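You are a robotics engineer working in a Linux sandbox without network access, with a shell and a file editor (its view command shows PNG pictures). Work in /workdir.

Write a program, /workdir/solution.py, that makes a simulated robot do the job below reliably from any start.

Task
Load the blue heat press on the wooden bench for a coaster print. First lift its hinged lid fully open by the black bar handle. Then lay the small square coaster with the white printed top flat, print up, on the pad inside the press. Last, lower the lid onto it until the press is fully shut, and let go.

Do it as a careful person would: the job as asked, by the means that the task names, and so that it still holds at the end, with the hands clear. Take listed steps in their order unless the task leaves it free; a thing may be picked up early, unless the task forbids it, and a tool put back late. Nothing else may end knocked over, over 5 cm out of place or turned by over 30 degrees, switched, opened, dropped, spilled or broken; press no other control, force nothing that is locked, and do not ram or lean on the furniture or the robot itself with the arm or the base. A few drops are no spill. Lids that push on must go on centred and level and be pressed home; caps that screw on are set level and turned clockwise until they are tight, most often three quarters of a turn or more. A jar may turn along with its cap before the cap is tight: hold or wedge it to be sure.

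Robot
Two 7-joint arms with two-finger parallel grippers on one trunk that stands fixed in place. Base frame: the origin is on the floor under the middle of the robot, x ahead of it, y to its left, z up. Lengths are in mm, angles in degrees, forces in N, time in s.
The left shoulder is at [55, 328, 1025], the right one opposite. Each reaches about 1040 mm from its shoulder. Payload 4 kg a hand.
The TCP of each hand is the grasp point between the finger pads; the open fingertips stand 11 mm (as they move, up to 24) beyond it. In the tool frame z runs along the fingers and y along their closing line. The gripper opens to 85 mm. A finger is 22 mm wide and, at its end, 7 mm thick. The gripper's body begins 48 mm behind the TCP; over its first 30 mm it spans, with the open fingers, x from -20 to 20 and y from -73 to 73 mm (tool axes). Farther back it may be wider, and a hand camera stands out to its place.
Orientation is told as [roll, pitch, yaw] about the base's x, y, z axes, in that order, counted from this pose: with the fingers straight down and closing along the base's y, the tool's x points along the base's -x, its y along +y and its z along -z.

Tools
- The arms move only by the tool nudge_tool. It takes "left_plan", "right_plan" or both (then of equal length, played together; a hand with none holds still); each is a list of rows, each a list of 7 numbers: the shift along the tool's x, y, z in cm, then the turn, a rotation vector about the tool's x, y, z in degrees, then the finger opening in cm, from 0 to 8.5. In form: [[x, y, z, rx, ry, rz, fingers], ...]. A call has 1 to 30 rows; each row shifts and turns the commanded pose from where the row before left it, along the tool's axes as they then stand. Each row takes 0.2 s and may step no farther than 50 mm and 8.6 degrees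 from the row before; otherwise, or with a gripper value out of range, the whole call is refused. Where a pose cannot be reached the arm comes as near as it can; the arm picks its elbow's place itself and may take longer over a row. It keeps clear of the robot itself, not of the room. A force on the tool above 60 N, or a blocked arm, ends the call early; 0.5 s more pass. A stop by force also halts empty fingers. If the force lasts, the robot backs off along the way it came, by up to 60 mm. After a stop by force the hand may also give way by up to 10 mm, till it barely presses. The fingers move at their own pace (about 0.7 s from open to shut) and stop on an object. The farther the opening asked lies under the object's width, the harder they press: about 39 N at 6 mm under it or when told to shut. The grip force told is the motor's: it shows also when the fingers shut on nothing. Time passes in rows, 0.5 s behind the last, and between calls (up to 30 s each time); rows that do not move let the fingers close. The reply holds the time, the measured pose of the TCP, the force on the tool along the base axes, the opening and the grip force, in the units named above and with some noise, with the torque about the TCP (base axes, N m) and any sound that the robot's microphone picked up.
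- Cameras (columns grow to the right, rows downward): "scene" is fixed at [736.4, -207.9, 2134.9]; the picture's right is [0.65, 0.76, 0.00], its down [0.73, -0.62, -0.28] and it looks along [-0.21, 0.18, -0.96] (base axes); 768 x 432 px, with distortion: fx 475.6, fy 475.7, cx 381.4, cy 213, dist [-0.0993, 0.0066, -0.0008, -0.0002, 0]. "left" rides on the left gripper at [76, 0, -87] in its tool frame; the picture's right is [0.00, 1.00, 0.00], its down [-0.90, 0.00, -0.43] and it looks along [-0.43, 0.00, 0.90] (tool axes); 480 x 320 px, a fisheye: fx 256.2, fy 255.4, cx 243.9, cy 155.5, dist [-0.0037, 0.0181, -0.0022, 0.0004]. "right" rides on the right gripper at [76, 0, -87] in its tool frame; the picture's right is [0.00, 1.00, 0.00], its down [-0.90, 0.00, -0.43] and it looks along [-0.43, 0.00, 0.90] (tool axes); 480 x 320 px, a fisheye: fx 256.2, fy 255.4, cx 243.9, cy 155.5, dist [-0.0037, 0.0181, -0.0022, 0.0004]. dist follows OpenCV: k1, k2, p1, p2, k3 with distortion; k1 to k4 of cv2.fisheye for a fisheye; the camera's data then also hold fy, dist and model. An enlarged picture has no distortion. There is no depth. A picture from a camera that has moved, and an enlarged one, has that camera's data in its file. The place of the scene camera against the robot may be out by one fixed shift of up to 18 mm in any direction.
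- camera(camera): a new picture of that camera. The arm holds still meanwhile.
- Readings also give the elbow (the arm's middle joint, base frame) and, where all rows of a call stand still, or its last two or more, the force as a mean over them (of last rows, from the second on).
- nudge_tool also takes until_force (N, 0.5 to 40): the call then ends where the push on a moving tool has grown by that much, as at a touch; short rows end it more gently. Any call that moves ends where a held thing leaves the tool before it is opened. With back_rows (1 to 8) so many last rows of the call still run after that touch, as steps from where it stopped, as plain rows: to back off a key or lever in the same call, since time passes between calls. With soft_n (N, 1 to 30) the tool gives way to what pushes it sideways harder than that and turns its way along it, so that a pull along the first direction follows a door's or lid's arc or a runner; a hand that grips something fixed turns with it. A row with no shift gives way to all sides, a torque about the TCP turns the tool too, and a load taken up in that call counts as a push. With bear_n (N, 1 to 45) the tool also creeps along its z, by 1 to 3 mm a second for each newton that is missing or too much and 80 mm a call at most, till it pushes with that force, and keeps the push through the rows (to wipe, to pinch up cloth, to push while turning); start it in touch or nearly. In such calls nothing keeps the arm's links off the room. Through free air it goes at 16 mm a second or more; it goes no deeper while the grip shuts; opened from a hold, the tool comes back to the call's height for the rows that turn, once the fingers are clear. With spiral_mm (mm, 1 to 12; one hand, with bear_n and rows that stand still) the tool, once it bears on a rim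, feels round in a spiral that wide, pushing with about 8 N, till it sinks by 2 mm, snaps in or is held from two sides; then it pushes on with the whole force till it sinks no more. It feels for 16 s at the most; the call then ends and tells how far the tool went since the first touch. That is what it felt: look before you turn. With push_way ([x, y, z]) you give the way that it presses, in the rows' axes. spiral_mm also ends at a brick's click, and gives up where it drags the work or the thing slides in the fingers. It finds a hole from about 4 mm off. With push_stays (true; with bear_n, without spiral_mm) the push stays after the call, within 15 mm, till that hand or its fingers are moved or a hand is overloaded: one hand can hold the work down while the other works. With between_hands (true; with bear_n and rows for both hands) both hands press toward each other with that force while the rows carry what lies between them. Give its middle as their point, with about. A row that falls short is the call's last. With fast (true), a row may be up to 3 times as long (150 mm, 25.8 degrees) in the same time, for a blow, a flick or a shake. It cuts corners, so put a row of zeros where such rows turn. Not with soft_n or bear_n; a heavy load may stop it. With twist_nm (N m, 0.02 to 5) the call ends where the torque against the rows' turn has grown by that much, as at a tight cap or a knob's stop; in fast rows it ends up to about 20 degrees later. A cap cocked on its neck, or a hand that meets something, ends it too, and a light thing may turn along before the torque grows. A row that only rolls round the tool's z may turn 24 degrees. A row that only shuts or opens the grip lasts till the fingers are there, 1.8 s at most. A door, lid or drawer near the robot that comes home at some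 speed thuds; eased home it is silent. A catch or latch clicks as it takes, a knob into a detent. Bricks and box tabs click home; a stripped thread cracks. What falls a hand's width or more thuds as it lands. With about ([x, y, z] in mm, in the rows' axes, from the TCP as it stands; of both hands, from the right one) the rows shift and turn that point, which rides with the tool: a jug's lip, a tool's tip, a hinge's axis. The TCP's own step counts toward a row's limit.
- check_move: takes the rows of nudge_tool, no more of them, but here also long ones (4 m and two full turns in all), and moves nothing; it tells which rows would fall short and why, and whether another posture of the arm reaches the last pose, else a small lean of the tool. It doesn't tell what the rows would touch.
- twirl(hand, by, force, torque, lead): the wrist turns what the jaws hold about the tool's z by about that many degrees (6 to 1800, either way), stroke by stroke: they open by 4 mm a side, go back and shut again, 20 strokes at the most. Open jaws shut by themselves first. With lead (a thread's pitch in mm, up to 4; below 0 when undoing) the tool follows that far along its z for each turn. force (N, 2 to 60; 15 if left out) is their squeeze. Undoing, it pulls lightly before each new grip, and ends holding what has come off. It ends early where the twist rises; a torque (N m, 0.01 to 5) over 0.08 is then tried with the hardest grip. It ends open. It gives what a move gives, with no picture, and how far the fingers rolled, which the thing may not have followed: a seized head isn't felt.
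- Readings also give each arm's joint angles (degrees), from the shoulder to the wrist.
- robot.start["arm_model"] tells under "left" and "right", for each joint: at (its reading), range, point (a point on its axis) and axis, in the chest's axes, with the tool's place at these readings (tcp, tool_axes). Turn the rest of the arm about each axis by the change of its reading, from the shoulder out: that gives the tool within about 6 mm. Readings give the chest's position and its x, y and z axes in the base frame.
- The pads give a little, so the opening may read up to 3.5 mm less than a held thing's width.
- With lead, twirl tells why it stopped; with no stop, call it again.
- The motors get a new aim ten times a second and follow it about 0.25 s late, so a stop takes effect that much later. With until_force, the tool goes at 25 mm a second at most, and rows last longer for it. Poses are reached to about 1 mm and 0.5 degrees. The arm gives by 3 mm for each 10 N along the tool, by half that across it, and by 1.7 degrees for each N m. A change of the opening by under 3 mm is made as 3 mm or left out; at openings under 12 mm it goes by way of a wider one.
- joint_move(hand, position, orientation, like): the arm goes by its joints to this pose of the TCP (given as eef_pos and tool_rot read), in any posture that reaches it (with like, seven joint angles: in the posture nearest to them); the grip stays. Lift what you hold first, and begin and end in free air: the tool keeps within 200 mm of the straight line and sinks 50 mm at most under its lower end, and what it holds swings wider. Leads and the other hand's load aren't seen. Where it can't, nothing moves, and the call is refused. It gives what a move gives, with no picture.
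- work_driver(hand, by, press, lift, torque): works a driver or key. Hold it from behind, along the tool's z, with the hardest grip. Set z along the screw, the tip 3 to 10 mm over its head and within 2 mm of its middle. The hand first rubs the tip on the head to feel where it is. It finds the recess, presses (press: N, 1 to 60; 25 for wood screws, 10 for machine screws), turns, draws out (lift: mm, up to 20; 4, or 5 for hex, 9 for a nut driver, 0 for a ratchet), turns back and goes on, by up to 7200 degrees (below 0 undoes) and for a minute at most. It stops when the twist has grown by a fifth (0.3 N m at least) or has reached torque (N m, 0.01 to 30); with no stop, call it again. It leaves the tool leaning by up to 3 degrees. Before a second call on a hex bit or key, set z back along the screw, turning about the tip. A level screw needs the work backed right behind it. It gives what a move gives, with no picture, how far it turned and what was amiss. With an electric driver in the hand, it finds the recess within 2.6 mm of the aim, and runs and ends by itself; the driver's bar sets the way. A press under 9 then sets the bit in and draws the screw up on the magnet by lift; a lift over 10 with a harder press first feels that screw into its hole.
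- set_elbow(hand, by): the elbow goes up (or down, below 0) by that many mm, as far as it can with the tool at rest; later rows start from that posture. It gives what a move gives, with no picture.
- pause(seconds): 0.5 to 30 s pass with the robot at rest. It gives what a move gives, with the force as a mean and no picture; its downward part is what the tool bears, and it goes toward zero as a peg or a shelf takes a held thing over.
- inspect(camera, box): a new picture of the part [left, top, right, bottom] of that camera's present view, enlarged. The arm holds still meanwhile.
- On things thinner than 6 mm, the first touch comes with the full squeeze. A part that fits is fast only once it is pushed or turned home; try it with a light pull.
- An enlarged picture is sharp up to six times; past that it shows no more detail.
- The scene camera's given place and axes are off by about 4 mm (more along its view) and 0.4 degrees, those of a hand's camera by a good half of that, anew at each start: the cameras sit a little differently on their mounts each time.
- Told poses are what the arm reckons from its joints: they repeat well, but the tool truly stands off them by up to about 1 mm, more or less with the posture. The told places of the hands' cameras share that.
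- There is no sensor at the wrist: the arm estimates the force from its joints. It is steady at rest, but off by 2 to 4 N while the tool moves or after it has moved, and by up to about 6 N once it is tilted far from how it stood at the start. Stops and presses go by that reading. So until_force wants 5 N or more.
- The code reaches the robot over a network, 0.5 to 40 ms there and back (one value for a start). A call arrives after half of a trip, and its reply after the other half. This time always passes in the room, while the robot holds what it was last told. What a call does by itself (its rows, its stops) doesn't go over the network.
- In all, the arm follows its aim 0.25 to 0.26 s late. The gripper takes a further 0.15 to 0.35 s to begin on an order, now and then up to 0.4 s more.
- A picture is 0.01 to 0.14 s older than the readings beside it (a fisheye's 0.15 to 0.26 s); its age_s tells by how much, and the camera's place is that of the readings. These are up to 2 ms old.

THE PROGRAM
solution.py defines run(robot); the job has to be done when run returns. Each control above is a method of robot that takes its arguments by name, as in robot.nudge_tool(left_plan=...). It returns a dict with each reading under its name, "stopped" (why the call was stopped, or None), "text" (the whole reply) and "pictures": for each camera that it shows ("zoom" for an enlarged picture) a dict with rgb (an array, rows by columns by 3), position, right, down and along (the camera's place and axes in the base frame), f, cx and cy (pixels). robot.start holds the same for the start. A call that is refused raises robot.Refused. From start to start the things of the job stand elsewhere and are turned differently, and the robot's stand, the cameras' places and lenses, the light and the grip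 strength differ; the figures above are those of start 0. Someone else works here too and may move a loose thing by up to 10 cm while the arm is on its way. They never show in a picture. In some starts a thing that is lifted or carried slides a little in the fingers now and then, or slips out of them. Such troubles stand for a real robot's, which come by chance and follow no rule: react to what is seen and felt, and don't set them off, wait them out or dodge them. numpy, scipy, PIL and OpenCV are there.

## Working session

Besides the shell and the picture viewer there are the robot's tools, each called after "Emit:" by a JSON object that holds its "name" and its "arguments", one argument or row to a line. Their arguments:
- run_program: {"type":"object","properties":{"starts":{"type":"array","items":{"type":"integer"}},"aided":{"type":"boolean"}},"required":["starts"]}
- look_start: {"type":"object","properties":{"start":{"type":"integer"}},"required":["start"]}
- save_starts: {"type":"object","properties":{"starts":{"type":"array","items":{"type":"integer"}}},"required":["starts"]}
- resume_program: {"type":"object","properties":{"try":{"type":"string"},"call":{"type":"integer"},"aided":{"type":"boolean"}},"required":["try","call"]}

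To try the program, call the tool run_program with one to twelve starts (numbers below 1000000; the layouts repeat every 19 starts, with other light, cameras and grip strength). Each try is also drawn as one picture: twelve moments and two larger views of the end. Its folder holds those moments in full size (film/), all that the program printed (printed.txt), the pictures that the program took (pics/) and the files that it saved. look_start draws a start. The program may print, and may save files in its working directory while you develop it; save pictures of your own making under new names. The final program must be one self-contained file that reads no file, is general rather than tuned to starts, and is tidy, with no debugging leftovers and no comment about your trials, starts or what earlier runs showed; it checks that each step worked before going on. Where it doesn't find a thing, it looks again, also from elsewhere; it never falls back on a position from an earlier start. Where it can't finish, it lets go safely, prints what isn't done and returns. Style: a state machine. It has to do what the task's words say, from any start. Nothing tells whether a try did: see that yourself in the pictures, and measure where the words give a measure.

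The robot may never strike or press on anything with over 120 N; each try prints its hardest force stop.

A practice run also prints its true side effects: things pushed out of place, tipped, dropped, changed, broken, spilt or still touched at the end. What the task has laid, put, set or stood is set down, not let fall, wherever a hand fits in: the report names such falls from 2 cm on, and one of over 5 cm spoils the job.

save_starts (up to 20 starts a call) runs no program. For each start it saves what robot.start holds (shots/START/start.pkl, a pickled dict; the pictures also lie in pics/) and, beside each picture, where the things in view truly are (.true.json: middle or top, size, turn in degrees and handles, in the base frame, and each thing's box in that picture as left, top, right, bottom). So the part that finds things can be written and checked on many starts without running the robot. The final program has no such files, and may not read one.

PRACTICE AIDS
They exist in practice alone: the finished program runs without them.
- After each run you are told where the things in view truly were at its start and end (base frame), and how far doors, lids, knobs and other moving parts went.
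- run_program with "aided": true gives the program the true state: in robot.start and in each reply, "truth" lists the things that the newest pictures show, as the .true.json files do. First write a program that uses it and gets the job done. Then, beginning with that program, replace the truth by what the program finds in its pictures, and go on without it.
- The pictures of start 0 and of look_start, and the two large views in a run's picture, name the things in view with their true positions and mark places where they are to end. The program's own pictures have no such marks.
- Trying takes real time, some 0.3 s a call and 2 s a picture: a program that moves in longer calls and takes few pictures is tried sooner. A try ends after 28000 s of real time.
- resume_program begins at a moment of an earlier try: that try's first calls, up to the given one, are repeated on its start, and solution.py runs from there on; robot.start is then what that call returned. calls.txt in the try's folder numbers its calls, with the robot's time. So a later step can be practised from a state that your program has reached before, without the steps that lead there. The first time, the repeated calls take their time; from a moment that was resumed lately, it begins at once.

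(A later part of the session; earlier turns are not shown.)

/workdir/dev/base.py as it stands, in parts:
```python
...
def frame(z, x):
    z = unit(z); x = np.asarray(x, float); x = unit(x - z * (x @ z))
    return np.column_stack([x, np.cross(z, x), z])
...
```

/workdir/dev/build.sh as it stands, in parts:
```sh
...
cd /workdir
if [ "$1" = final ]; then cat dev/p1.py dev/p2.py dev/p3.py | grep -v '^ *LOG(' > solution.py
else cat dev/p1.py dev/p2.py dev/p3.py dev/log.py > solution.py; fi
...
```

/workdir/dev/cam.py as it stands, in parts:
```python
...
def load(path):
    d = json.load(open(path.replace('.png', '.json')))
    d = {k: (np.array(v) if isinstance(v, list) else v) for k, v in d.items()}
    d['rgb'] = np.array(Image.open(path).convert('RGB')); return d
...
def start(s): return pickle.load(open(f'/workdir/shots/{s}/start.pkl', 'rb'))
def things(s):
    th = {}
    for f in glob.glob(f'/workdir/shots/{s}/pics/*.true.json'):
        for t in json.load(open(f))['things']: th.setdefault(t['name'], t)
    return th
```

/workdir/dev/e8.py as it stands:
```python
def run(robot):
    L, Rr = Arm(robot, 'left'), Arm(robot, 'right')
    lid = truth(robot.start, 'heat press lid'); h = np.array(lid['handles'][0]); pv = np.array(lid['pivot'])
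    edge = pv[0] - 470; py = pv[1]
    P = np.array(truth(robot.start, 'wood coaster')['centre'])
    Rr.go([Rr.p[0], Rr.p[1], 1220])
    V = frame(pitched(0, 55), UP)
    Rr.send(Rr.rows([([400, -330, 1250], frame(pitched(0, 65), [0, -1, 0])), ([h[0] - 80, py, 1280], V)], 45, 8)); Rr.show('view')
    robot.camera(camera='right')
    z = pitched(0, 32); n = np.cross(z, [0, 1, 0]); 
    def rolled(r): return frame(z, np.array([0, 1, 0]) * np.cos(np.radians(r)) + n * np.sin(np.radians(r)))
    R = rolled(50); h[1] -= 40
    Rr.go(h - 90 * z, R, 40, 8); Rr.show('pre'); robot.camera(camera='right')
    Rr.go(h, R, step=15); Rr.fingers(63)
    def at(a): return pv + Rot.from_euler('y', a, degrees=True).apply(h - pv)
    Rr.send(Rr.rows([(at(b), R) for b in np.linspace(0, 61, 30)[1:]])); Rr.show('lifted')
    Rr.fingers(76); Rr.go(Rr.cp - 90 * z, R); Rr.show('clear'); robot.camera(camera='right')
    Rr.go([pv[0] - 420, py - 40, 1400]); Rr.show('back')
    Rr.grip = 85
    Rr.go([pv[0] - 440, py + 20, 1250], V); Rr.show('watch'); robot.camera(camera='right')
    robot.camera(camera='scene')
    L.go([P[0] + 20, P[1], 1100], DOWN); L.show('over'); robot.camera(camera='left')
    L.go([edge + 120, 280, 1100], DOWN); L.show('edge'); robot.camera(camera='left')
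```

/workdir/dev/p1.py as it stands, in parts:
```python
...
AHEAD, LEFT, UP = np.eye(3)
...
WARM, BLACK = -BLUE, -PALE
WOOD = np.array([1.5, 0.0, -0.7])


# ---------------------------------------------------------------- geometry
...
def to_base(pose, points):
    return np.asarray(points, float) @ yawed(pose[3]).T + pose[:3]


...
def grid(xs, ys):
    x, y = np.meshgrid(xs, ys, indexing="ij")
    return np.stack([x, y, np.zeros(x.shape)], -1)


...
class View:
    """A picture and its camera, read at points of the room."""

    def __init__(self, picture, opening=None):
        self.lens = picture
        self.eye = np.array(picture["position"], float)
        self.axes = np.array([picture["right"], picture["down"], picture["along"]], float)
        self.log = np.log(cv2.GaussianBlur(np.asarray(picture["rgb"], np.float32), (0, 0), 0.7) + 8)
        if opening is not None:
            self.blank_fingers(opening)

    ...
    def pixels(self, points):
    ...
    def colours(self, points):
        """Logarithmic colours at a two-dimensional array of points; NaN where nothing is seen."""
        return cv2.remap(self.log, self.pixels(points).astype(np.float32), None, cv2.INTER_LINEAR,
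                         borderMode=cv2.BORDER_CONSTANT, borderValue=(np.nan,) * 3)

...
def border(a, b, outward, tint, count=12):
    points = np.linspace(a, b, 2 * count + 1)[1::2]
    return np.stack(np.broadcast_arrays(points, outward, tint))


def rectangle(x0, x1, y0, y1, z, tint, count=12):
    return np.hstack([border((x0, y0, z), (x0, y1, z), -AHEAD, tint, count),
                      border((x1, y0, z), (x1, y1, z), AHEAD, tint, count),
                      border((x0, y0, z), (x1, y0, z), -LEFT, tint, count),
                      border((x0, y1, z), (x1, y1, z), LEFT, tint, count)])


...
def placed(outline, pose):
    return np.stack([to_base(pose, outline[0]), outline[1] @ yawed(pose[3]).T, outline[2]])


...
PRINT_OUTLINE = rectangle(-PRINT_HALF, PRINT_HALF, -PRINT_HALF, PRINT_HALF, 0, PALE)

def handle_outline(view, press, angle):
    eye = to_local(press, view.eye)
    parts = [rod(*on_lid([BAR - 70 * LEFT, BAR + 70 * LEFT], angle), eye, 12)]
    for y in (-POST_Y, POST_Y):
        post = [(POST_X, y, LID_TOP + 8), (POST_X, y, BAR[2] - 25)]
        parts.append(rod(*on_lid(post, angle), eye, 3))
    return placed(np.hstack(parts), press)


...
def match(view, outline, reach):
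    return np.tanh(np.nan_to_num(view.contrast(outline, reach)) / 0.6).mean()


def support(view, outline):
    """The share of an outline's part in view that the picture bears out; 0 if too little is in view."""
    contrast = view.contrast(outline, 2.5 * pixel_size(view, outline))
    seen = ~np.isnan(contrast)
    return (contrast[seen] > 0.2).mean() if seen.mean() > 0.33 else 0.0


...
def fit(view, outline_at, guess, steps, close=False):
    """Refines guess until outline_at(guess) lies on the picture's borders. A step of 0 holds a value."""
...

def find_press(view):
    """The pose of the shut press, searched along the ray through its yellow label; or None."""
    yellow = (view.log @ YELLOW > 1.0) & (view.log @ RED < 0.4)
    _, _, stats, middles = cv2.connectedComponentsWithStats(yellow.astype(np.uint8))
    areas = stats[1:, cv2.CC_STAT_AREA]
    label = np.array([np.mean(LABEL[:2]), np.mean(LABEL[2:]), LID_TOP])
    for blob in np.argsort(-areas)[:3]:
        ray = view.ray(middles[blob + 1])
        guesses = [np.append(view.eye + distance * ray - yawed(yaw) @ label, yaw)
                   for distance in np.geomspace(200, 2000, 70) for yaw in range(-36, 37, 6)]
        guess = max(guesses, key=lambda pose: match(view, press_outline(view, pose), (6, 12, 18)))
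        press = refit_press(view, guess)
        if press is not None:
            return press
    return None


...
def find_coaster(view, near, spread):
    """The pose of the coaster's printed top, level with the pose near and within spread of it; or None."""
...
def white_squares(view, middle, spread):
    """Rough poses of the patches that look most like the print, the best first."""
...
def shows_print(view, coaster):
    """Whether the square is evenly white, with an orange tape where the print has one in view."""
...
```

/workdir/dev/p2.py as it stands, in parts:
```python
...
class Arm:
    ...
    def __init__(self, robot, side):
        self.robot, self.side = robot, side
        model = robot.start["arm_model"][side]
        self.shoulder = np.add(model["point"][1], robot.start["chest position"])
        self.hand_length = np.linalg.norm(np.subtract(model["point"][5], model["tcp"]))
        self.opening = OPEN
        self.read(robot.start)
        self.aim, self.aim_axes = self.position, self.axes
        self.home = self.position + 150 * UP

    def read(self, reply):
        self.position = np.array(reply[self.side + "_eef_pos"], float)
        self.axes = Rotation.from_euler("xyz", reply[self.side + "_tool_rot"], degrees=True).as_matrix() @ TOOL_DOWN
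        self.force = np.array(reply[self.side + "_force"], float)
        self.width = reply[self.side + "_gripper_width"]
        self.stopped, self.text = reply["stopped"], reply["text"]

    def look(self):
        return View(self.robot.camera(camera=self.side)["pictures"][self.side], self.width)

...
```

```bash
cd /workdir; for s in 5 7 8 9; do echo == $s; sed -n '/^survey/,/^shut_lid/p' runs/017_start$s/log.txt | grep -v '^     !.*force on' | grep -Ev '^(pad|inspect|slide|back|check_pad|survey|swung|leg \||elbow|released|standoff|carry|lay|on pad None)' | sed 's/ w[0-9.]* q.*//' | cut -c1-110; done
```

```text
== 5
edge [356.0 235.1 899.7 -0.3] coaster [454.2 246.5 904.7 25.8] | t59 l p[395 234 1189] F[2 2 2]
coaster [453.4 247.8 904.7 26.4] | t61 l p[454 246 1094] F[0 0 1]
yaw 0 [94.0 189.0 99.0 121.0 127.0] | t61 l p[454 246 1094] F[0 0 1]
touch 904.1 | t67 l p[469 247 928] F[-2 0 7]
coaster [456.2 249.3 904.7 25.6] | t67 l p[469 247 928] F[-2 0 7]
leg [-89.1 25.8 -0.0] offset [12.4 -2.5 -0.0] | t67 l p[469 247 928] F[-2 0 7]
coaster [372.0 274.5 904.1 13.9] | t70 l p[382 272 928] F[2 -1 6]
leg [-4.9 0.6 -0.0] offset [10.4 -2.4 0.0] | t70 l p[382 272 928] F[2 -1 6]
coaster [366.8 275.2 904.1 14.0] | t71 l p[377 273 928] F[3 0 7]
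coaster [361.7 276.0 904.1 14.5] | t74 l p[368 276 1094] F[1 -1 1]
edge [355.4 276.1 899.1 0.0] | t74 l p[368 276 1094] F[1 -1 1]
pinch | t74 l p[368 276 1094] F[1 -1 1]
seen [353.5 284.8 904.1 12.8] | t84 l p[300 373 1041] F[3 -1 0]
withdraw | t84 l p[300 373 1041] F[3 -1 0]
edge [354.9 234.4 899.1 -0.1] coaster [362.2 275.1 904.1 13.0] | t100 l p[392 234 1189] F[1 2 1]
coaster [359.7 275.2 904.1 14.7] | t102 l p[362 275 1094] F[1 -1 1]
edge [353.3 275.2 899.1 -0.1] | t102 l p[362 275 1094] F[1 -1 1]
pinch | t102 l p[362 275 1094] F[1 -1 1]
seen [354.6 281.4 904.1 13.1] | t112 l p[298 372 1041] F[2 -2 -2]
in | t117 l p[326 314 902] F[2 0 -2]
     ! t128 left hand out of reach, approached as far as the arm can: row 1
in hand [601.7 -35.9 1023.6 79.0] | t131 r p[377 -174 1249] F[0 0 0]
down 24.3 | t135 l p[586 -7 994] F[4 -2 0]
withdraw | t137 l p[621 49 994] F[4 -2 0]
on pad [602.6 -53.2 996.1 78.0] | t152 r p[377 -175 1249] F[0 0 0]
centre | t152 r p[377 -175 1249] F[0 0 0]
on pad [602.0 -54.0 996.1 78.5] | t160 r p[375 -178 1250] F[1 0 0]
centre | t160 r p[375 -178 1250] F[1 0 0]
touch 996.2 | t167 r p[588 -71 1022] F[-2 -1 4]
coaster [605.0 -51.9 996.1 78.2] | t167 r p[588 -71 1022] F[-2 -1 4]
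coaster [602.0 -192.5 996.1 77.2] | t172 r p[584 -213 1022] F[0 3 4]
on pad [599.0 -194.1 996.1 77.0] | t177 r p[375 -176 1249] F[0 -1 -1]
shut_lid | t177 r p[375 -176 1249] F[0 -1 -1]
== 7
edge [405.5 231.4 902.7 -0.1] coaster [600.4 69.4 907.7 29.8] | t61 l p[442 230 1192] F[-2 4 -1]
coaster [600.6 70.3 907.7 30.0] | t64 l p[600 70 1099] F[-2 1 -1]
yaw -15 [29.0 38.0 113.0 60.0 53.0] | t64 l p[600 70 1099] F[-2 1 -1]
touch 905.0 | t72 l p[613 71 930] F[-2 1 6]
coaster [605.5 69.0 907.7 28.9] | t72 l p[613 71 930] F[-2 1 6]
leg [-110.8 101.1 -0.0] offset [10.5 0.6 -0.0] | t72 l p[613 71 930] F[-2 1 6]
coaster [495.0 170.1 905.0 29.1] | t76 l p[504 169 931] F[2 -2 5]
leg [-78.5 71.3 -0.0] offset [12.6 -2.2 0.0] | t76 l p[504 169 931] F[2 -2 5]
coaster [419.4 239.7 905.0 24.8] | t78 l p[426 241 930] F[3 -2 7]
leg [-2.9 1.8 -0.0] offset [10.2 0.3 0.0] | t78 l p[426 241 930] F[3 -2 7]
coaster None | t79 l p[423 244 930] F[0 0 8]
coaster [409.7 241.3 905.0 24.8] | t83 l p[417 242 1094] F[1 0 0]
edge [407.0 241.3 900.0 -0.1] | t83 l p[417 242 1094] F[1 0 0]
yaw 0 [129.8 145.9 130.8 151.0 123.8] | t83 l p[417 242 1094] F[1 0 0]
touch 905.3 | t89 l p[427 241 929] F[0 1 6]
coaster [413.9 242.6 905.0 24.4] | t89 l p[427 241 929] F[0 1 6]
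leg [4.1 -1.3 -0.0] offset [13.1 -1.9 0.0] | t89 l p[427 241 929] F[0 1 6]
coaster [418.0 242.1 905.3 24.5] | t90 l p[431 240 929] F[0 2 6]
coaster [413.4 241.4 905.3 25.3] | t94 l p[417 242 1095] F[0 2 0]
edge [406.8 241.4 900.3 0.2] | t94 l p[417 242 1095] F[0 2 0]
pinch | t94 l p[417 242 1095] F[0 2 0]
seen [404.2 250.6 905.3 24.7] | t104 l p[352 338 1042] F[-3 2 1]
withdraw | t104 l p[352 338 1042] F[-3 2 1]
edge [405.8 229.1 900.3 0.0] coaster [414.0 239.3 905.3 25.8] | t118 l p[443 229 1190] F[0 4 1]
coaster [413.5 241.2 905.3 24.8] | t120 l p[414 239 1096] F[0 1 0]
edge [406.2 241.2 900.3 0.0] | t120 l p[414 239 1096] F[0 1 0]
pinch | t120 l p[414 239 1096] F[0 1 0]
seen [405.9 247.4 905.3 24.8] | t130 l p[351 338 1042] F[-2 2 1]
in | t136 l p[379 280 902] F[-3 3 -2]
withdraw | t140 l p[351 339 903] F[-2 2 0]
edge [404.9 228.6 900.3 -0.1] coaster [481.9 225.1 905.3 32.4] | t156 l p[443 229 1190] F[0 3 0]
coaster [482.1 224.9 905.3 32.0] | t158 l p[482 225 1096] F[0 1 1]
yaw 0 [127.9 188.0 128.0 150.0 147.0] | t158 l p[482 225 1096] F[0 1 1]
touch 905.1 | t165 l p[498 225 929] F[-1 2 7]
coaster None | t165 l p[498 225 929] F[-1 2 7]
coaster [482.6 226.2 905.3 32.3] | t168 l p[483 225 1095] F[0 1 0]
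yaw 0 [126.0 193.0 128.0 150.0 147.0] | t168 l p[483 225 1095] F[0 1 0]
touch 905.3 | t174 l p[498 226 929] F[-2 1 8]
coaster [485.8 227.2 905.3 31.7] | t174 l p[498 226 929] F[-2 1 8]
leg [-69.9 21.4 -0.0] offset [12.8 -1.0 0.0] | t174 l p[498 226 929] F[-2 1 8]
coaster [418.9 248.5 905.3 31.5] | t177 l p[431 248 929] F[4 2 4]
leg [-3.0 0.1 -0.0] offset [12.7 -1.0 -0.0] | t177 l p[431 248 929] F[4 2 4]
coaster [415.3 248.9 905.3 29.2] | t178 l p[428 248 929] F[3 2 6]
coaster [409.3 248.2 905.3 30.1] | t181 l p[416 250 1095] F[0 1 0]
edge [406.7 248.2 900.3 0.1] | t181 l p[416 250 1095] F[0 1 0]
yaw 0 [119.8 210.8 120.8 142.8 147.0] | t181 l p[416 250 1095] F[0 1 0]
touch 905.3 | t188 l p[426 249 929] F[-2 1 6]
coaster None | t188 l p[426 249 929] F[-2 1 6]
coaster [409.9 247.6 905.3 30.1] | t191 l p[410 248 1095] F[0 0 0]
edge [407.5 247.6 900.3 0.0] | t191 l p[410 248 1095] F[0 0 0]
yaw 0 [120.7 210.8 120.8 142.8 147.0] | t191 l p[410 248 1095] F[0 0 0]
touch 905.3 | t197 l p[426 247 929] F[-1 2 7]
coaster [413.9 249.3 905.3 29.5] | t197 l p[426 247 929] F[-1 2 7]
leg [4.5 -1.8 -0.0] offset [12.1 -2.3 -0.0] | t197 l p[426 247 929] F[-1 2 7]
coaster [418.5 248.2 905.3 29.6] | t198 l p[431 246 929] F[-2 2 5]
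coaster [414.4 246.8 905.3 29.7] | t202 l p[419 248 1095] F[-1 2 1]
edge [407.2 246.8 900.3 0.0] | t202 l p[419 248 1095] F[-1 2 1]
pinch | t202 l p[419 248 1095] F[-1 2 1]
seen [406.4 252.8 905.3 29.8] | t212 l p[353 343 1042] F[-3 2 0]
in | t217 l p[380 284 903] F[-2 2 -2]
     ! t228 left hand out of reach, approached as far as the arm can: row 1
in hand [649.7 -49.4 1024.8 4.0] | t231 r p[428 -176 1253] F[-1 -1 0]
down 29.9 | t235 l p[635 -12 996] F[-2 0 0]
withdraw | t238 l p[670 43 995] F[-1 1 0]
on pad [648.5 -62.9 997.3 4.5] | t253 r p[428 -176 1253] F[0 0 1]
centre | t253 r p[428 -176 1253] F[0 0 1]
touch 996.8 | t260 r p[634 -79 1023] F[-1 0 6]
coaster None | t260 r p[634 -79 1023] F[-1 0 6]
on pad [648.5 -62.2 997.3 4.8] | t266 r p[428 -181 1252] F[-1 1 1]
centre | t266 r p[428 -181 1252] F[-1 1 1]
touch 996.9 | t274 r p[635 -77 1023] F[-2 0 6]
coaster [650.5 -61.1 997.3 4.9] | t274 r p[635 -77 1023] F[-2 0 6]
coaster [647.9 -197.7 997.3 94.7] | t278 r p[632 -214 1023] F[0 2 4]
on pad [642.6 -201.4 997.3 5.7] | t282 r p[424 -179 1253] F[0 0 0]
shut_lid | t282 r p[424 -179 1253] F[0 0 0]
== 8
edge [407.7 236.0 898.4 -0.0] coaster [578.4 289.4 903.4 71.1] | t61 l p[442 235 1188] F[1 -1 -1]
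coaster [576.9 291.5 903.4 70.6] | t63 l p[578 288 1093] F[-1 0 -1]
yaw 0 [69.8 133.0 88.0 100.8 52.0] | t63 l p[578 288 1093] F[-1 0 -1]
touch 904.3 | t69 l p[592 290 928] F[-2 1 4]
coaster [577.1 293.7 903.4 65.8] | t69 l p[592 290 928] F[-2 1 4]
leg [-150.0 2.2 -0.0] offset [14.6 -3.5 0.0] | t69 l p[592 290 928] F[-2 1 4]
coaster [433.0 295.7 904.3 69.7] | t73 l p[443 292 929] F[2 0 5]
leg [-14.3 0.3 -0.0] offset [10.1 -3.9 0.0] | t73 l p[443 292 929] F[2 0 5]
coaster [417.9 292.1 904.3 74.0] | t74 l p[429 292 929] F[3 -1 6]
coaster [412.0 293.3 904.3 75.2] | t78 l p[417 292 1095] F[2 -1 0]
edge [407.3 293.3 899.3 0.1] | t78 l p[417 292 1095] F[2 -1 0]
yaw 45 [59.0 64.0 115.0 70.0 42.9] | t78 l p[417 292 1095] F[2 -1 0]
touch 904.7 | t85 l p[428 292 929] F[-1 -1 6]
coaster [412.7 298.6 904.3 75.0] | t85 l p[428 292 929] F[-1 -1 6]
leg [5.6 4.7 -0.0] offset [14.9 -6.2 0.0] | t85 l p[428 292 929] F[-1 -1 6]
coaster [421.8 301.8 904.7 74.3] | t86 l p[433 296 928] F[-1 -2 6]
leg [-3.5 1.5 -0.0] offset [11.2 -5.5 -0.0] | t86 l p[433 296 928] F[-1 -2 6]
coaster [420.4 303.3 904.7 74.4] | t87 l p[432 298 929] F[3 -1 5]
leg [-2.1 0.0 -0.0] offset [11.3 -5.1 -0.0] | t87 l p[432 298 929] F[3 -1 5]
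coaster [417.5 304.5 904.7 74.3] | t88 l p[429 299 929] F[2 0 6]
coaster [413.3 299.9 904.7 75.3] | t93 l p[418 304 1094] F[1 -1 -1]
edge [408.7 299.9 899.7 0.2] | t93 l p[418 304 1094] F[1 -1 -1]
yaw 45 [59.0 63.0 111.0 70.0 40.9] | t93 l p[418 304 1094] F[1 -1 -1]
touch 904.7 | t101 l p[429 301 929] F[0 1 6]
coaster [416.4 304.3 904.7 74.4] | t101 l p[429 301 929] F[0 1 6]
leg [3.3 -4.4 -0.0] offset [13.0 -3.5 0.0] | t101 l p[429 301 929] F[0 1 6]
coaster [419.9 300.6 904.7 74.4] | t102 l p[433 297 929] F[-1 1 6]
coaster [417.0 296.0 904.7 75.1] | t106 l p[420 300 1094] F[0 -1 0]
edge [408.9 296.0 899.7 -0.2] | t106 l p[420 300 1094] F[0 -1 0]
pinch | t106 l p[420 300 1094] F[0 -1 0]
seen [409.5 297.5 904.7 75.0] | t117 l p[355 393 1042] F[0 2 2]
in | t123 l p[381 334 903] F[0 2 4]
     ! t133 left hand out of reach, approached as far as the arm can: row 1
in hand [649.9 -45.6 1024.2 47.0] | t136 r p[429 -178 1248] F[1 0 0]
down 35.1 | t139 l p[637 -7 994] F[-1 3 2]
withdraw | t142 l p[671 48 994] F[-3 2 1]
on pad [651.6 -64.3 996.7 50.7] | t157 r p[429 -178 1248] F[0 1 0]
centre | t157 r p[429 -178 1248] F[0 1 0]
touch 997.0 | t165 r p[638 -80 1023] F[-1 1 6]
coaster [652.2 -66.9 996.7 50.2] | t165 r p[638 -80 1023] F[-1 1 6]
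coaster [654.9 -187.8 996.7 56.2] | t170 r p[638 -208 1023] F[-1 4 4]
coaster [654.1 -196.8 996.7 56.0] | t171 r p[637 -217 1023] F[1 3 4]
on pad [649.9 -195.7 996.7 56.4] | t176 r p[428 -179 1247] F[0 0 2]
shut_lid | t176 r p[428 -179 1247] F[0 0 2]
== 9
edge [404.7 233.7 899.2 -0.4] coaster [468.1 96.2 904.2 14.0] | t60 l p[443 233 1190] F[0 -1 1]
coaster [468.2 97.8 904.2 14.8] | t63 l p[469 97 1096] F[1 0 -1]
yaw 0 [56.0 58.0 148.0 80.0 97.0] | t63 l p[469 97 1096] F[1 0 -1]
touch 904.6 | t70 l p[486 97 928] F[-1 0 5]
coaster None | t70 l p[486 97 928] F[-1 0 5]
coaster [542.2 130.9 904.2 12.7] | t74 l p[469 97 1094] F[1 0 0]
yaw 0 [89.0 93.0 168.0 115.0 92.0] | t74 l p[469 97 1094] F[1 0 0]
touch 905.0 | t80 l p[557 131 929] F[-1 0 6]
coaster [546.1 129.9 904.2 12.7] | t80 l p[557 131 929] F[-1 0 6]
leg [-113.0 98.7 -0.0] offset [11.3 1.5 0.0] | t80 l p[557 131 929] F[-1 0 6]
coaster [434.6 227.5 905.0 12.5] | t84 l p[446 228 929] F[3 -2 4]
leg [-18.9 16.1 -0.0] offset [11.4 0.9 -0.0] | t84 l p[446 228 929] F[3 -2 4]
coaster [416.6 242.7 905.0 12.7] | t85 l p[428 244 929] F[2 -3 5]
coaster [413.7 243.9 905.0 13.4] | t89 l p[418 243 1095] F[1 -1 0]
edge [404.9 243.9 900.0 -0.2] | t89 l p[418 243 1095] F[1 -1 0]
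pinch | t89 l p[418 243 1095] F[1 -1 0]
seen [409.7 242.1 905.0 12.6] | t99 l p[351 340 1042] F[0 -1 -2]
in | t104 l p[378 281 902] F[-1 0 -2]
     ! t115 left hand out of reach, approached as far as the arm can: row 1
in hand [647.1 -44.3 1024.5 79.1] | t117 r p[432 -177 1250] F[-1 0 0]
down 29.6 | t120 l p[638 -9 995] F[0 -1 -3]
withdraw | t123 l p[673 46 994] F[1 -2 -2]
on pad [653.2 -61.6 997.0 77.9] | t138 r p[432 -177 1250] F[-1 0 0]
centre | t138 r p[432 -177 1250] F[-1 0 0]
touch 997.4 | t146 r p[642 -77 1023] F[-1 -1 4]
coaster [654.8 -61.3 997.0 78.1] | t146 r p[642 -77 1023] F[-1 -1 4]
coaster [653.0 -195.2 997.0 78.3] | t150 r p[641 -211 1023] F[0 3 4]
on pad [650.3 -198.1 997.0 77.7] | t155 r p[434 -180 1250] F[0 -1 -2]
shut_lid | t155 r p[434 -180 1250] F[0 -1 -2]
```

```bash
cd /workdir; python3 - <<'E'
def edit(f,pairs):
    p=open(f).read()
    for a,b in pairs:
        assert p.count(a)==1,(f,p.count(a),a)
        p=p.replace(a,b)
    open(f,'w').write(p)
edit('dev/p1.py',[
('''    def __init__(self, picture, opening=None):
        self.lens = picture
        self.eye = np.array(picture["position"], float)
        self.axes = np.array([picture["right"], picture["down"], picture["along"]], float)
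''','''    def __init__(self, picture, opening=None, mount_error=(0, 0, 0)):
        self.lens = picture
        self.axes = np.array([picture["right"], picture["down"], picture["along"]], float)
        self.eye = picture["position"] + mount_error @ self.axes
'''),
('''WOOD = np.array([1.5, 0.0, -0.7])
''','''WOOD = np.array([1.5, 0.0, -0.7])
LIGHT = np.array([1.0, 0.0, 0.0])
'''),
('''def handle_outline(view''','''def fingertip_outline(opening):
    """The dark pads of the open fingers and the grey strips on their sides, in the tool frame."""
    parts = []
    for side in (1, -1):
        pad, inner, outer = side * (opening / 2 + np.array([0.0, 1.3, 7.3]))
        parts += [border((-11, pad, -24), (-11, pad, 4), -AHEAD, -LIGHT, 8),
                  border((-7, pad, 11), (7, pad, 11), UP, -LIGHT, 6),
                  border((9, pad, 9.5), (9, outer, 9.5), UP, -LIGHT, 4),
                  border((11, inner, -25), (11, inner, 5), -side * LEFT, LIGHT, 8),
                  border((11, outer, -25), (11, outer, -10), side * LEFT, LIGHT, 4),
                  border((11, inner, -26.5), (11, outer, -26.5), -UP, LIGHT, 4)]
    return np.hstack(parts)


def handle_outline(view'''),
('''def find_press(view):''','''def find_mount_error(view, position, axes, opening):
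    """How far a hand's camera sits from its told place, in its own axes, by the hand's fingertips."""
    points, outward, tints = fingertip_outline(opening)

    def outline_at(shift):
        return np.stack([(points + shift) @ axes.T + position, outward @ axes.T, tints])
    guesses = [(x, y, z) for x in range(-8, 9, 2) for y in range(-8, 9) for z in (-5, 0, 5)]
    guess = max(guesses, key=lambda shift: match(view, outline_at(shift), (1, 2, 3)))
    shift = fit(view, outline_at, guess, (3, 3, 4), close=True)
    return -view.axes @ axes @ shift if support(view, outline_at(shift)) > 0.45 else np.zeros(3)


def find_press(view):''')])
edit('dev/p2.py',[
('''        self.home = self.position + 150 * UP
''','''        self.home = self.position + 150 * UP
        self.mount_error = find_mount_error(View(robot.start["pictures"][side]), self.position, self.axes, self.width)
'''),
('''["pictures"][self.side], self.width)''','''["pictures"][self.side], self.width, self.mount_error)''')])
E
grep -B1 -A3 '^centre' runs/017_start5/log.txt | head -8 | cut -c1-200; grep -n . runs/017_start5/calls.txt | sed -n 72,82p | cut -c1-160
cat > dev/off.py <<'E'
# offline helpers: calibrated views of a run
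import sys,glob,re,json; sys.path.insert(0,'/workdir/dev')
import numpy as np, cam, cv2
exec(open('/workdir/dev/p1.py').read()); exec(open('/workdir/dev/p2.py').read())
np.set_printoptions(suppress=True,precision=1)
CA=np.array([[0,1,0],[-.902,0,-.431],[-.431,0,.902]]); CP=np.array([75.7,0,-86.3])
def tool(V): A=V.axes.T@CA; return V.eye-A@CP,A
def views(r,side):
    fs=sorted(glob.glob(f'{r}/pics/*_{side}.png')); V=View(cam.load(fs[0])); e=find_mount_error(V,*tool(V),85.2)
    return [(f,cam.load(f),e) for f in fs]
def draw(V,outline,S=1,col=(0,255,0),im=None):
    if im is None: im=cv2.resize(V.lens['rgb'][...,::-1],None,fx=S,fy=S,interpolation=cv2.INTER_CUBIC)
    for p in (V.pixels(outline[0])+.5)*S-.5: cv2.circle(im,tuple(p.round().astype(int)),1,col,-1)
    return im
E
cat > /tmp/g.py <<'E'
import sys; sys.path.insert(0,'/workdir/dev')
from off import *
ims=[]
for s in (7,3,8):
  for f,pic,e in views(f'runs/017_start{s}','left'):
    P,A=tool(View(pic))
    if P[2]<935:
        V=View(pic,0,e); near=np.r_[P[0]-14,P[1],905,{7:28,3:82,8:72}[s]]
        c=fit(V, lambda pose: placed(PRINT_OUTLINE, pose), near, (4, 4, 0, 4))
        c2=fit(V, lambda pose: placed(PRINT_OUTLINE, pose), c, (4, 4, 4, 4))
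        print(f[-12:],P,c,c2,round(support(V,placed(PRINT_OUTLINE,c)),2),round(support(V,placed(PRINT_OUTLINE,c2)),2),shows_print(V,c))
        if s==7: ims.append(draw(V,placed(PRINT_OUTLINE,c))[70:320,90:400])
cv2.imwrite('/tmp/m.png',np.vstack([np.hstack(ims[i:i+4]) for i in range(0,12,4)]))
E
python3 /tmp/g.py
```

```text
on pad [602.6 -53.2 996.1 78.0] | t152 r p[377 -175 1249] F[0 0 0] w82.8 q[-14 -19 -36 91 2 72 -24] 
centre | t152 r p[377 -175 1249] F[0 0 0] w82.8 q[-14 -19 -36 91 2 72 -24] 
check_pad | t158 r p[529 -67 1140] F[0 0 -2] w0.0 q[0 19 -58 86 48 67 -67] 
pad [648.8 -196.2 899.1 -0.0] | t160 r p[375 -178 1250] F[1 0 0] w85.2 q[-14 -20 -35 90 2 73 -23] 
on pad [602.0 -54.0 996.1 78.5] | t160 r p[375 -178 1250] F[1 0 0] w85.2 q[-14 -20 -35 90 2 73 -23] 
centre | t160 r p[375 -178 1250] F[1 0 0] w85.2 q[-14 -20 -35 90 2 73 -23] 
     ! t166 stopped in row 11 (right hand): the force on the tool changed by as much as was asked; the commanded pose now lies on the row's line, as far along as the tool got
touch 996.2 | t167 r p[588 -71 1022] F[-2 -1 4] w0.0 q[4 29 -48 94 61 53 -77] 
72:72 139.1 s nudge_tool
73:73 141.6 s nudge_tool
74:74 142.5 s nudge_tool
75:75 151.3 s joint_move
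76:76 152.0 s nudge_tool
77:77 152.0 s camera
78:78 154.2 s nudge_tool
79:79 155.3 s nudge_tool
80:80 156.6 s nudge_tool
81:81 157.8 s nudge_tool
82:82 159.8 s nudge_tool
040_left.png [613.   71.1 930.8] [603.9  70.  905.   28.9] [603.8  70.  904.4  28.9] 0.92 0.92 True
042_left.png [504.5 169.4 930.8] [495.4 168.1 905.   29. ] [495.6 168.4 910.5  29. ] 0.92 1.0 True
045_left.png [426.  241.7 930.7] [417.8 241.  905.   24.8] [418.  241.  906.1  24.7] 0.89 0.93 True
047_left.png [422.7 244.4 930.5] [414.4 243.6 905.   24.7] [414.5 243.7 906.1  24.6] 0.93 0.93 True
058_left.png [426.4 240.8 929.3] [412.1 243.8 905.   24.6] [412.6 244.  906.5  24.5] 0.92 0.96 True
060_left.png [430.6 240.2 929.3] [416.3 243.2 905.   24.6] [413.  240.6 891.   24.5] 0.92 0.86 True
110_left.png [497.8 225.  929.3] [484.2 228.2 905.   32. ] [484.9 228.6 908.8  31.9] 0.88 0.96 True
120_left.png [498.5 226.4 929.4] [484.1 228.2 905.   31.8] [484.4 228.4 906.5  31.5] 0.88 0.96 True
122_left.png [431.4 247.7 929.4] [417.2 249.5 905.   31.8] [417.5 249.6 906.5  31.4] 0.88 0.96 True
124_left.png [427.5 248.  929.2] [413.7 250.  905.   29.9] [410.3 246.1 895.4  25.1] 0.92 0.74 True
134_left.png [425.6 249.3 929.3] [411.9 250.4 905.   29.4] [412.1 250.5 905.8  29.6] 0.96 0.96 True
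144_left.png [426.  247.4 929.3] [412.1 250.3 905.   29.5] [412.3 250.4 905.7  29.5] 0.92 0.92 True
146_left.png [430.5 246.2 929.4] [416.5 249.2 905.   29.6] [416.6 249.2 905.6  29.6] 0.92 0.96 True
040_left.png [618.   61.1 930.3] [599.6  55.3 905.   84.9] [599.8  55.4 905.8  84.8] 0.92 0.88 True
042_left.png [515.2 166.8 930.2] [496.8 161.  905.   84.4] [496.9 161.  905.3  84.5] 0.92 0.92 True
045_left.png [435.5 249.6 930.3] [416.8 244.2 905.   80.3] [416.9 244.2 905.3  80.4] 0.92 0.92 True
055_left.png [429.8 251.2 928.5] [414.1 245.9 905.   81. ] [414.1 245.9 905.   80.9] 0.96 0.96 True
066_left.png [430.7 249.6 928.4] [414. 246. 905.  81.] [414.1 246.  905.1  81. ] 0.96 0.96 True
068_left.png [432.2 249.3 928.7] [415.1 245.6 905.   80.9] [415.3 245.6 905.4  81. ] 0.96 0.96 True
039_left.png [591.6 290.1 928.5] [575.5 290.1 905.   72.6] [576.9 291.2 907.9  73.2] 0.88 0.88 True
042_left.png [442.9 292.1 928.6] [429.1 292.3 905.   69.9] [429.1 292.3 905.3  70. ] 0.96 1.0 True
044_left.png [428.7 292.  928.7] [415.3 292.  905.   74.2] [415.5 292.  905.4  74.2] 1.0 0.96 True
055_left.png [427.5 292.7 928.6] [414.5 295.6 905.   74.3] [412.5 295.2 909.2  77.6] 0.79 0.81 True
057_left.png [432.9 296.9 928.6] [420.  299.8 905.   74.3] [420.2 300.6 909.7  74.3] 0.83 0.96 True
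059_left.png [431.4 298.4 928.5] [418.5 301.3 905.   74.4] [416.4 300.6 909.   77.7] 0.83 0.85 True
061_left.png [428.5 299.5 928.4] [415.6 302.4 905.   74.2] [413.5 301.8 909.   77.8] 0.83 0.85 True
072_left.png [429.4 301.  928.7] [414.6 302.3 905.   74.5] [415.1 303.5 912.6  74.5] 0.82 1.0 True
074_left.png [432.7 297.2 928.5] [418.  298.6 905.   74.4] [418.7 299.9 913.   74.7] 0.82 1.0 True
```

View /tmp/m.png

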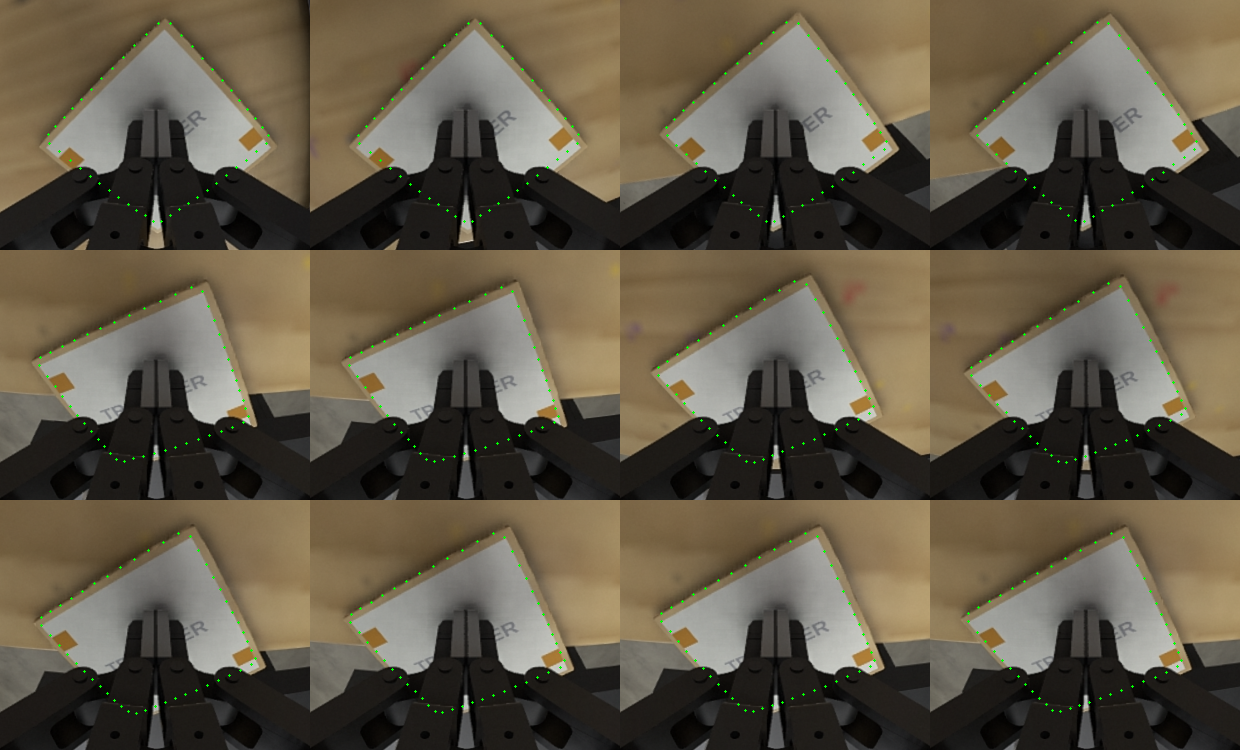

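```bash
cd /workdir; cat > /tmp/g.py <<'E'
import sys; sys.path.insert(0,'/workdir/dev')
from off import *
import off
from multiprocessing import Pool
def cases(r):
    out=[]
    for side in ('left','right'):
        for f,pic,e in views(r,side)[1:]:
            P,A=tool(View(pic))
            if side=='left':
                if P[2]<935: out.append(('close',f,pic,e,0,np.r_[P[0]-12,P[1]+2,905,0],40))
                elif 1085<P[2]<1102: out.append(('above',f,pic,e,0,np.r_[P[0]+3,P[1]+2,905,0],130))
                elif 1035<P[2]<1050: out.append(('pinch',f,pic,e,30,np.r_[P[0]+60,P[1]-95,905,0],40))
                else: out.append(('survey',f,pic,e,85,np.r_[P[0]+155,P[1],905,0],360))
            elif P[2]<1030: out.append(('padclose',f,pic,e,0,np.r_[P[0]+14,P[1]+15,997,0],40))
    return out
def work(a):
    r,tint,half=a
    off.PRINT_OUTLINE=rectangle(-half,half,-half,half,0,np.array(tint)); res=[]
    for k,f,pic,e,w,near,sp in cases(r):
        V=View(pic,w,e); c=find_coaster(V,near,sp); res.append((k,f,c,None if c is None else support(V,placed(off.PRINT_OUTLINE,c))))
    return res
R=sorted(glob.glob('runs/017_*')+glob.glob('runs/016_*'))
for tint,half in (((0,0,1.),46),((-.7,0,1.),46),((-.7,0,1.),47),((-1,0,1.),47)):
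    res=Pool(8).map(work,[(r,tint,half) for r in R]); none={}; d={}; sup={}
    for r,rs in zip(R,res):
        T=cam.things(int(r.split('start')[-1]))['wood coaster']['centre']
        for i,(k,f,c,s) in enumerate(rs):
            if c is None: none.setdefault(k,[]).append(f[14:-9].replace('/pics/',':')); continue
            sup.setdefault(k,[]).append(s)
            if i<3: 
                if np.linalg.norm(c[:2]-T[:2])<20: d.setdefault(k+'-true',[]).append(c[:2]-T[:2])
            if i and rs[i-1][2] is not None and rs[i-1][0]!=k and k!='padclose' and np.linalg.norm(c[:2]-rs[i-1][2][:2])<20: d.setdefault(k+'-'+rs[i-1][0],[]).append(c[:2]-rs[i-1][2][:2])
    print(tint,half,'none',none,{k:round(min(v),2) for k,v in sup.items()})
    for k,v in d.items(): print('   ',k,len(v),np.mean(v,0),np.std(v,0),np.abs(v).max(0))
E
nproc; time python3 /tmp/g.py
```

```text
2
(0, 0, 1.0) 46 none {'close': ['8:055', '8:057', '8:059', '8:072', '8:074']} {'survey': np.float64(0.91), 'above': np.float64(0.89), 'close': np.float64(0.75), 'pinch': np.float64(0.75), 'padclose': np.float64(0.62)}
    survey-true 12 [1.8 0.4] [0.8 1.2] [3.3 2.4]
    above-true 11 [ 1.8 -0. ] [1.7 1. ] [5.  2.1]
    above-survey 24 [-0.2 -0.4] [1.3 1.2] [2.6 2.5]
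    close-true 9 [ 2.9 -0.2] [2.  0.9] [5.9 1.9]
    close-above 17 [2.6 0.5] [2.4 1.3] [5.9 2.5]
    above-close 19 [-4.2  0.1] [2.3 1.5] [8.5 2.9]
    pinch-above 18 [-3.3  3.3] [1.  1.8] [5.4 7.7]
    survey-above 5 [-1.2  0.5] [0.5 0.6] [1.9 1.3]
    survey-pinch 7 [ 5.3 -3.3] [1.  1.9] [6.6 5.9]
(-0.7, 0, 1.0) 46 none {'padclose': ['10:093_'], 'close': ['7:124', '8:055', '8:059', '8:061', '8:072', '8:074']} {'survey': np.float64(0.89), 'above': np.float64(0.85), 'close': np.float64(0.73), 'pinch': np.float64(0.9), 'padclose': np.float64(0.74)}
    survey-true 12 [1.8 0.4] [0.8 1.1] [3.3 2.3]
    above-true 11 [1.4 0.1] [1.6 0.9] [4.5 1.5]
    above-survey 24 [-0.6 -0.4] [1.4 1.1] [2.9 2.3]
    close-true 9 [1.6 0.3] [1.7 1. ] [4.6 2.1]
    close-above 17 [1.  0.3] [1.9 1.2] [3.7 2.5]
    above-close 17 [-2.5  0.7] [2.4 1.6] [8.4 3.8]
    pinch-above 18 [-3.6  2.2] [1.2 2. ] [6.1 6.9]
    survey-above 5 [-1.1  0.5] [0.6 0.6] [1.9 1.3]
    survey-pinch 7 [ 6.3 -1. ] [1.2 2.6] [7.9 5.8]
(-0.7, 0, 1.0) 47 none {'padclose': ['5:110_'], 'close': ['7:144', '8:072', '9:039']} {'survey': np.float64(0.88), 'above': np.float64(0.89), 'close': np.float64(0.65), 'pinch': np.float64(0.67), 'padclose': np.float64(0.62)}
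    survey-true 12 [1.4 0.4] [0.9 1.1] [2.8 2.4]
    above-true 11 [1.5 0.2] [1.6 0.9] [4.3 2. ]
    above-survey 24 [ 0.  -0.4] [1.1 1.2] [2.3 2.4]
    close-true 9 [1.2 0.2] [2.  1.1] [3.7 2.5]
    close-above 17 [0.3 0.6] [1.9 1.1] [3.4 2.5]
    above-close 19 [-1.   0.1] [2.5 1.5] [7.  3.4]
    pinch-above 18 [-3.2  3. ] [1.4 2. ] [6.2 6.6]
    survey-above 5 [-1.5  0.3] [0.4 0.5] [1.9 0.9]
    survey-pinch 7 [ 5.5 -1.7] [1.1 2.4] [6.9 5.2]
(-1, 0, 1.0) 47 none {'padclose': ['10:093_'], 'close': ['3:068', '7:058', '7:122', '7:124', '7:134', '7:144', '7:146', '8:055', '8:057', '8:059', '8:061', '8:072', '8:074', '9:039'], 'pinch': ['6:052']} {'survey': np.float64(0.73), 'above': np.float64(0.69), 'close': np.float64(0.72), 'pinch': np.float64(0.75), 'padclose': np.float64(0.62)}
    survey-true 12 [1.4 0.5] [0.9 1.2] [2.7 2.6]
    above-true 11 [1.1 0.2] [1.5 1. ] [3.5 1.8]
    above-survey 24 [-0.4 -0.4] [1.1 1.2] [2.8 2.9]
    close-true 9 [-0.8  0.1] [0.3 0.6] [1.3 1. ]
    close-above 14 [-1.3 -0. ] [1.3 0.7] [4.1 1.4]
    above-close 13 [-0.  1.] [1.4 1.1] [3.1 3.2]
    pinch-above 17 [-3.3  2. ] [1.4 2.1] [6.1 6.1]
    survey-above 5 [-1.   0.4] [0.5 0.6] [1.7 1.2]
    survey-pinch 7 [ 5.8 -0.6] [1.2 2.6] [7.5 4.9]
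real	0m48.562s
user	1m28.547s
sys	0m2.558s
```

```bash
cd /workdir; cat > /tmp/h.py <<'E'
import sys; sys.path.insert(0,'/workdir/dev')
from off import *
ims=[]
for s,side,names,w in ((8,'left',('033','039','072'),0),(7,'left',('033','144'),0),(9,'left',('039',),0),(5,'right',('110',),0),(10,'right',('093',),0)):
    for f,pic,e in views(f'runs/017_start{s}',side):
        if f[-12-(side=='right'):][:3] in names:
            P,A=tool(View(pic)); V=View(pic,w,e); z=905 if side=='left' else 997
            near=np.r_[P[0]-(12 if P[2]<1000 else 0),P[1],z,0] if side=='left' else np.r_[P[0]+14,P[1]+15,z,0]
            G=list(white_squares(V,near[:3],40)); 
            c=fit(V, lambda pose: placed(PRINT_OUTLINE, pose), G[0] if G else near, (4, 4, 0, 4))
            print(f,len(G),G[:1],c,support(V,placed(PRINT_OUTLINE,c)),shows_print(V,c))
            sp=np.arange(70,-70,-.4); im=(np.exp(np.nan_to_num(V.colours(to_base(c,grid(sp,sp)))))-8).clip(0,255).astype(np.uint8)[...,::-1].copy()
            for h,col in ((46,(0,255,0)),(50,(0,0,255))):
                for a in (-1,1):
                    for t in (-30,0,30):
                        k=int((70+a*h)/.4); j=int((70+t)/.4); im[k,j-5:j+5]=col; im[j-5:j+5,k]=col
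            ims.append(im)
cv2.imwrite('/tmp/m.png',np.vstack([np.hstack(ims[i:i+4]) for i in range(0,8,4)]))
E
python3 /tmp/h.py
```

```text
runs/017_start8/pics/033_left.png 3 [array([574.4, 291.5, 905. ,  67.5])] [574.5 291.5 905.   70.8] 0.9166666666666666 True
runs/017_start8/pics/039_left.png 1 [array([588.6, 290.1, 905. ,  52.5])] [577.7 290.3 905.   69.8] 0.9615384615384616 True
runs/017_start8/pics/072_left.png 1 [array([414.4, 319. , 905. ,  75. ])] [412.5 317.  905.   78.3] 0.375 False
runs/017_start7/pics/033_left.png 4 [array([600.2,  69.9, 905. ,  30. ])] [598.6  71.  905.   30. ] 0.9069767441860465 True
runs/017_start7/pics/144_left.png 2 [array([423. , 247.4, 905. ,  45. ])] [412.1 250.3 905.   29.5] 0.9230769230769231 True
runs/017_start9/pics/039_left.png 1 [array([512.5, 124.1, 905. ,   7.5])] [519.4 122.2 905.   12.4] 0.43902439024390244 False
runs/017_start5/pics/110_right.png 2 [array([628.3, -19.7, 997. ,  52.5])] [627.  -17.9 997.   55.3] 0.08333333333333333 False
runs/017_start10/pics/093_right.png 2 [array([732. , -23.2, 997. ,  52.5])] [740.2 -28.  997.   46.3] 0.15 False
```

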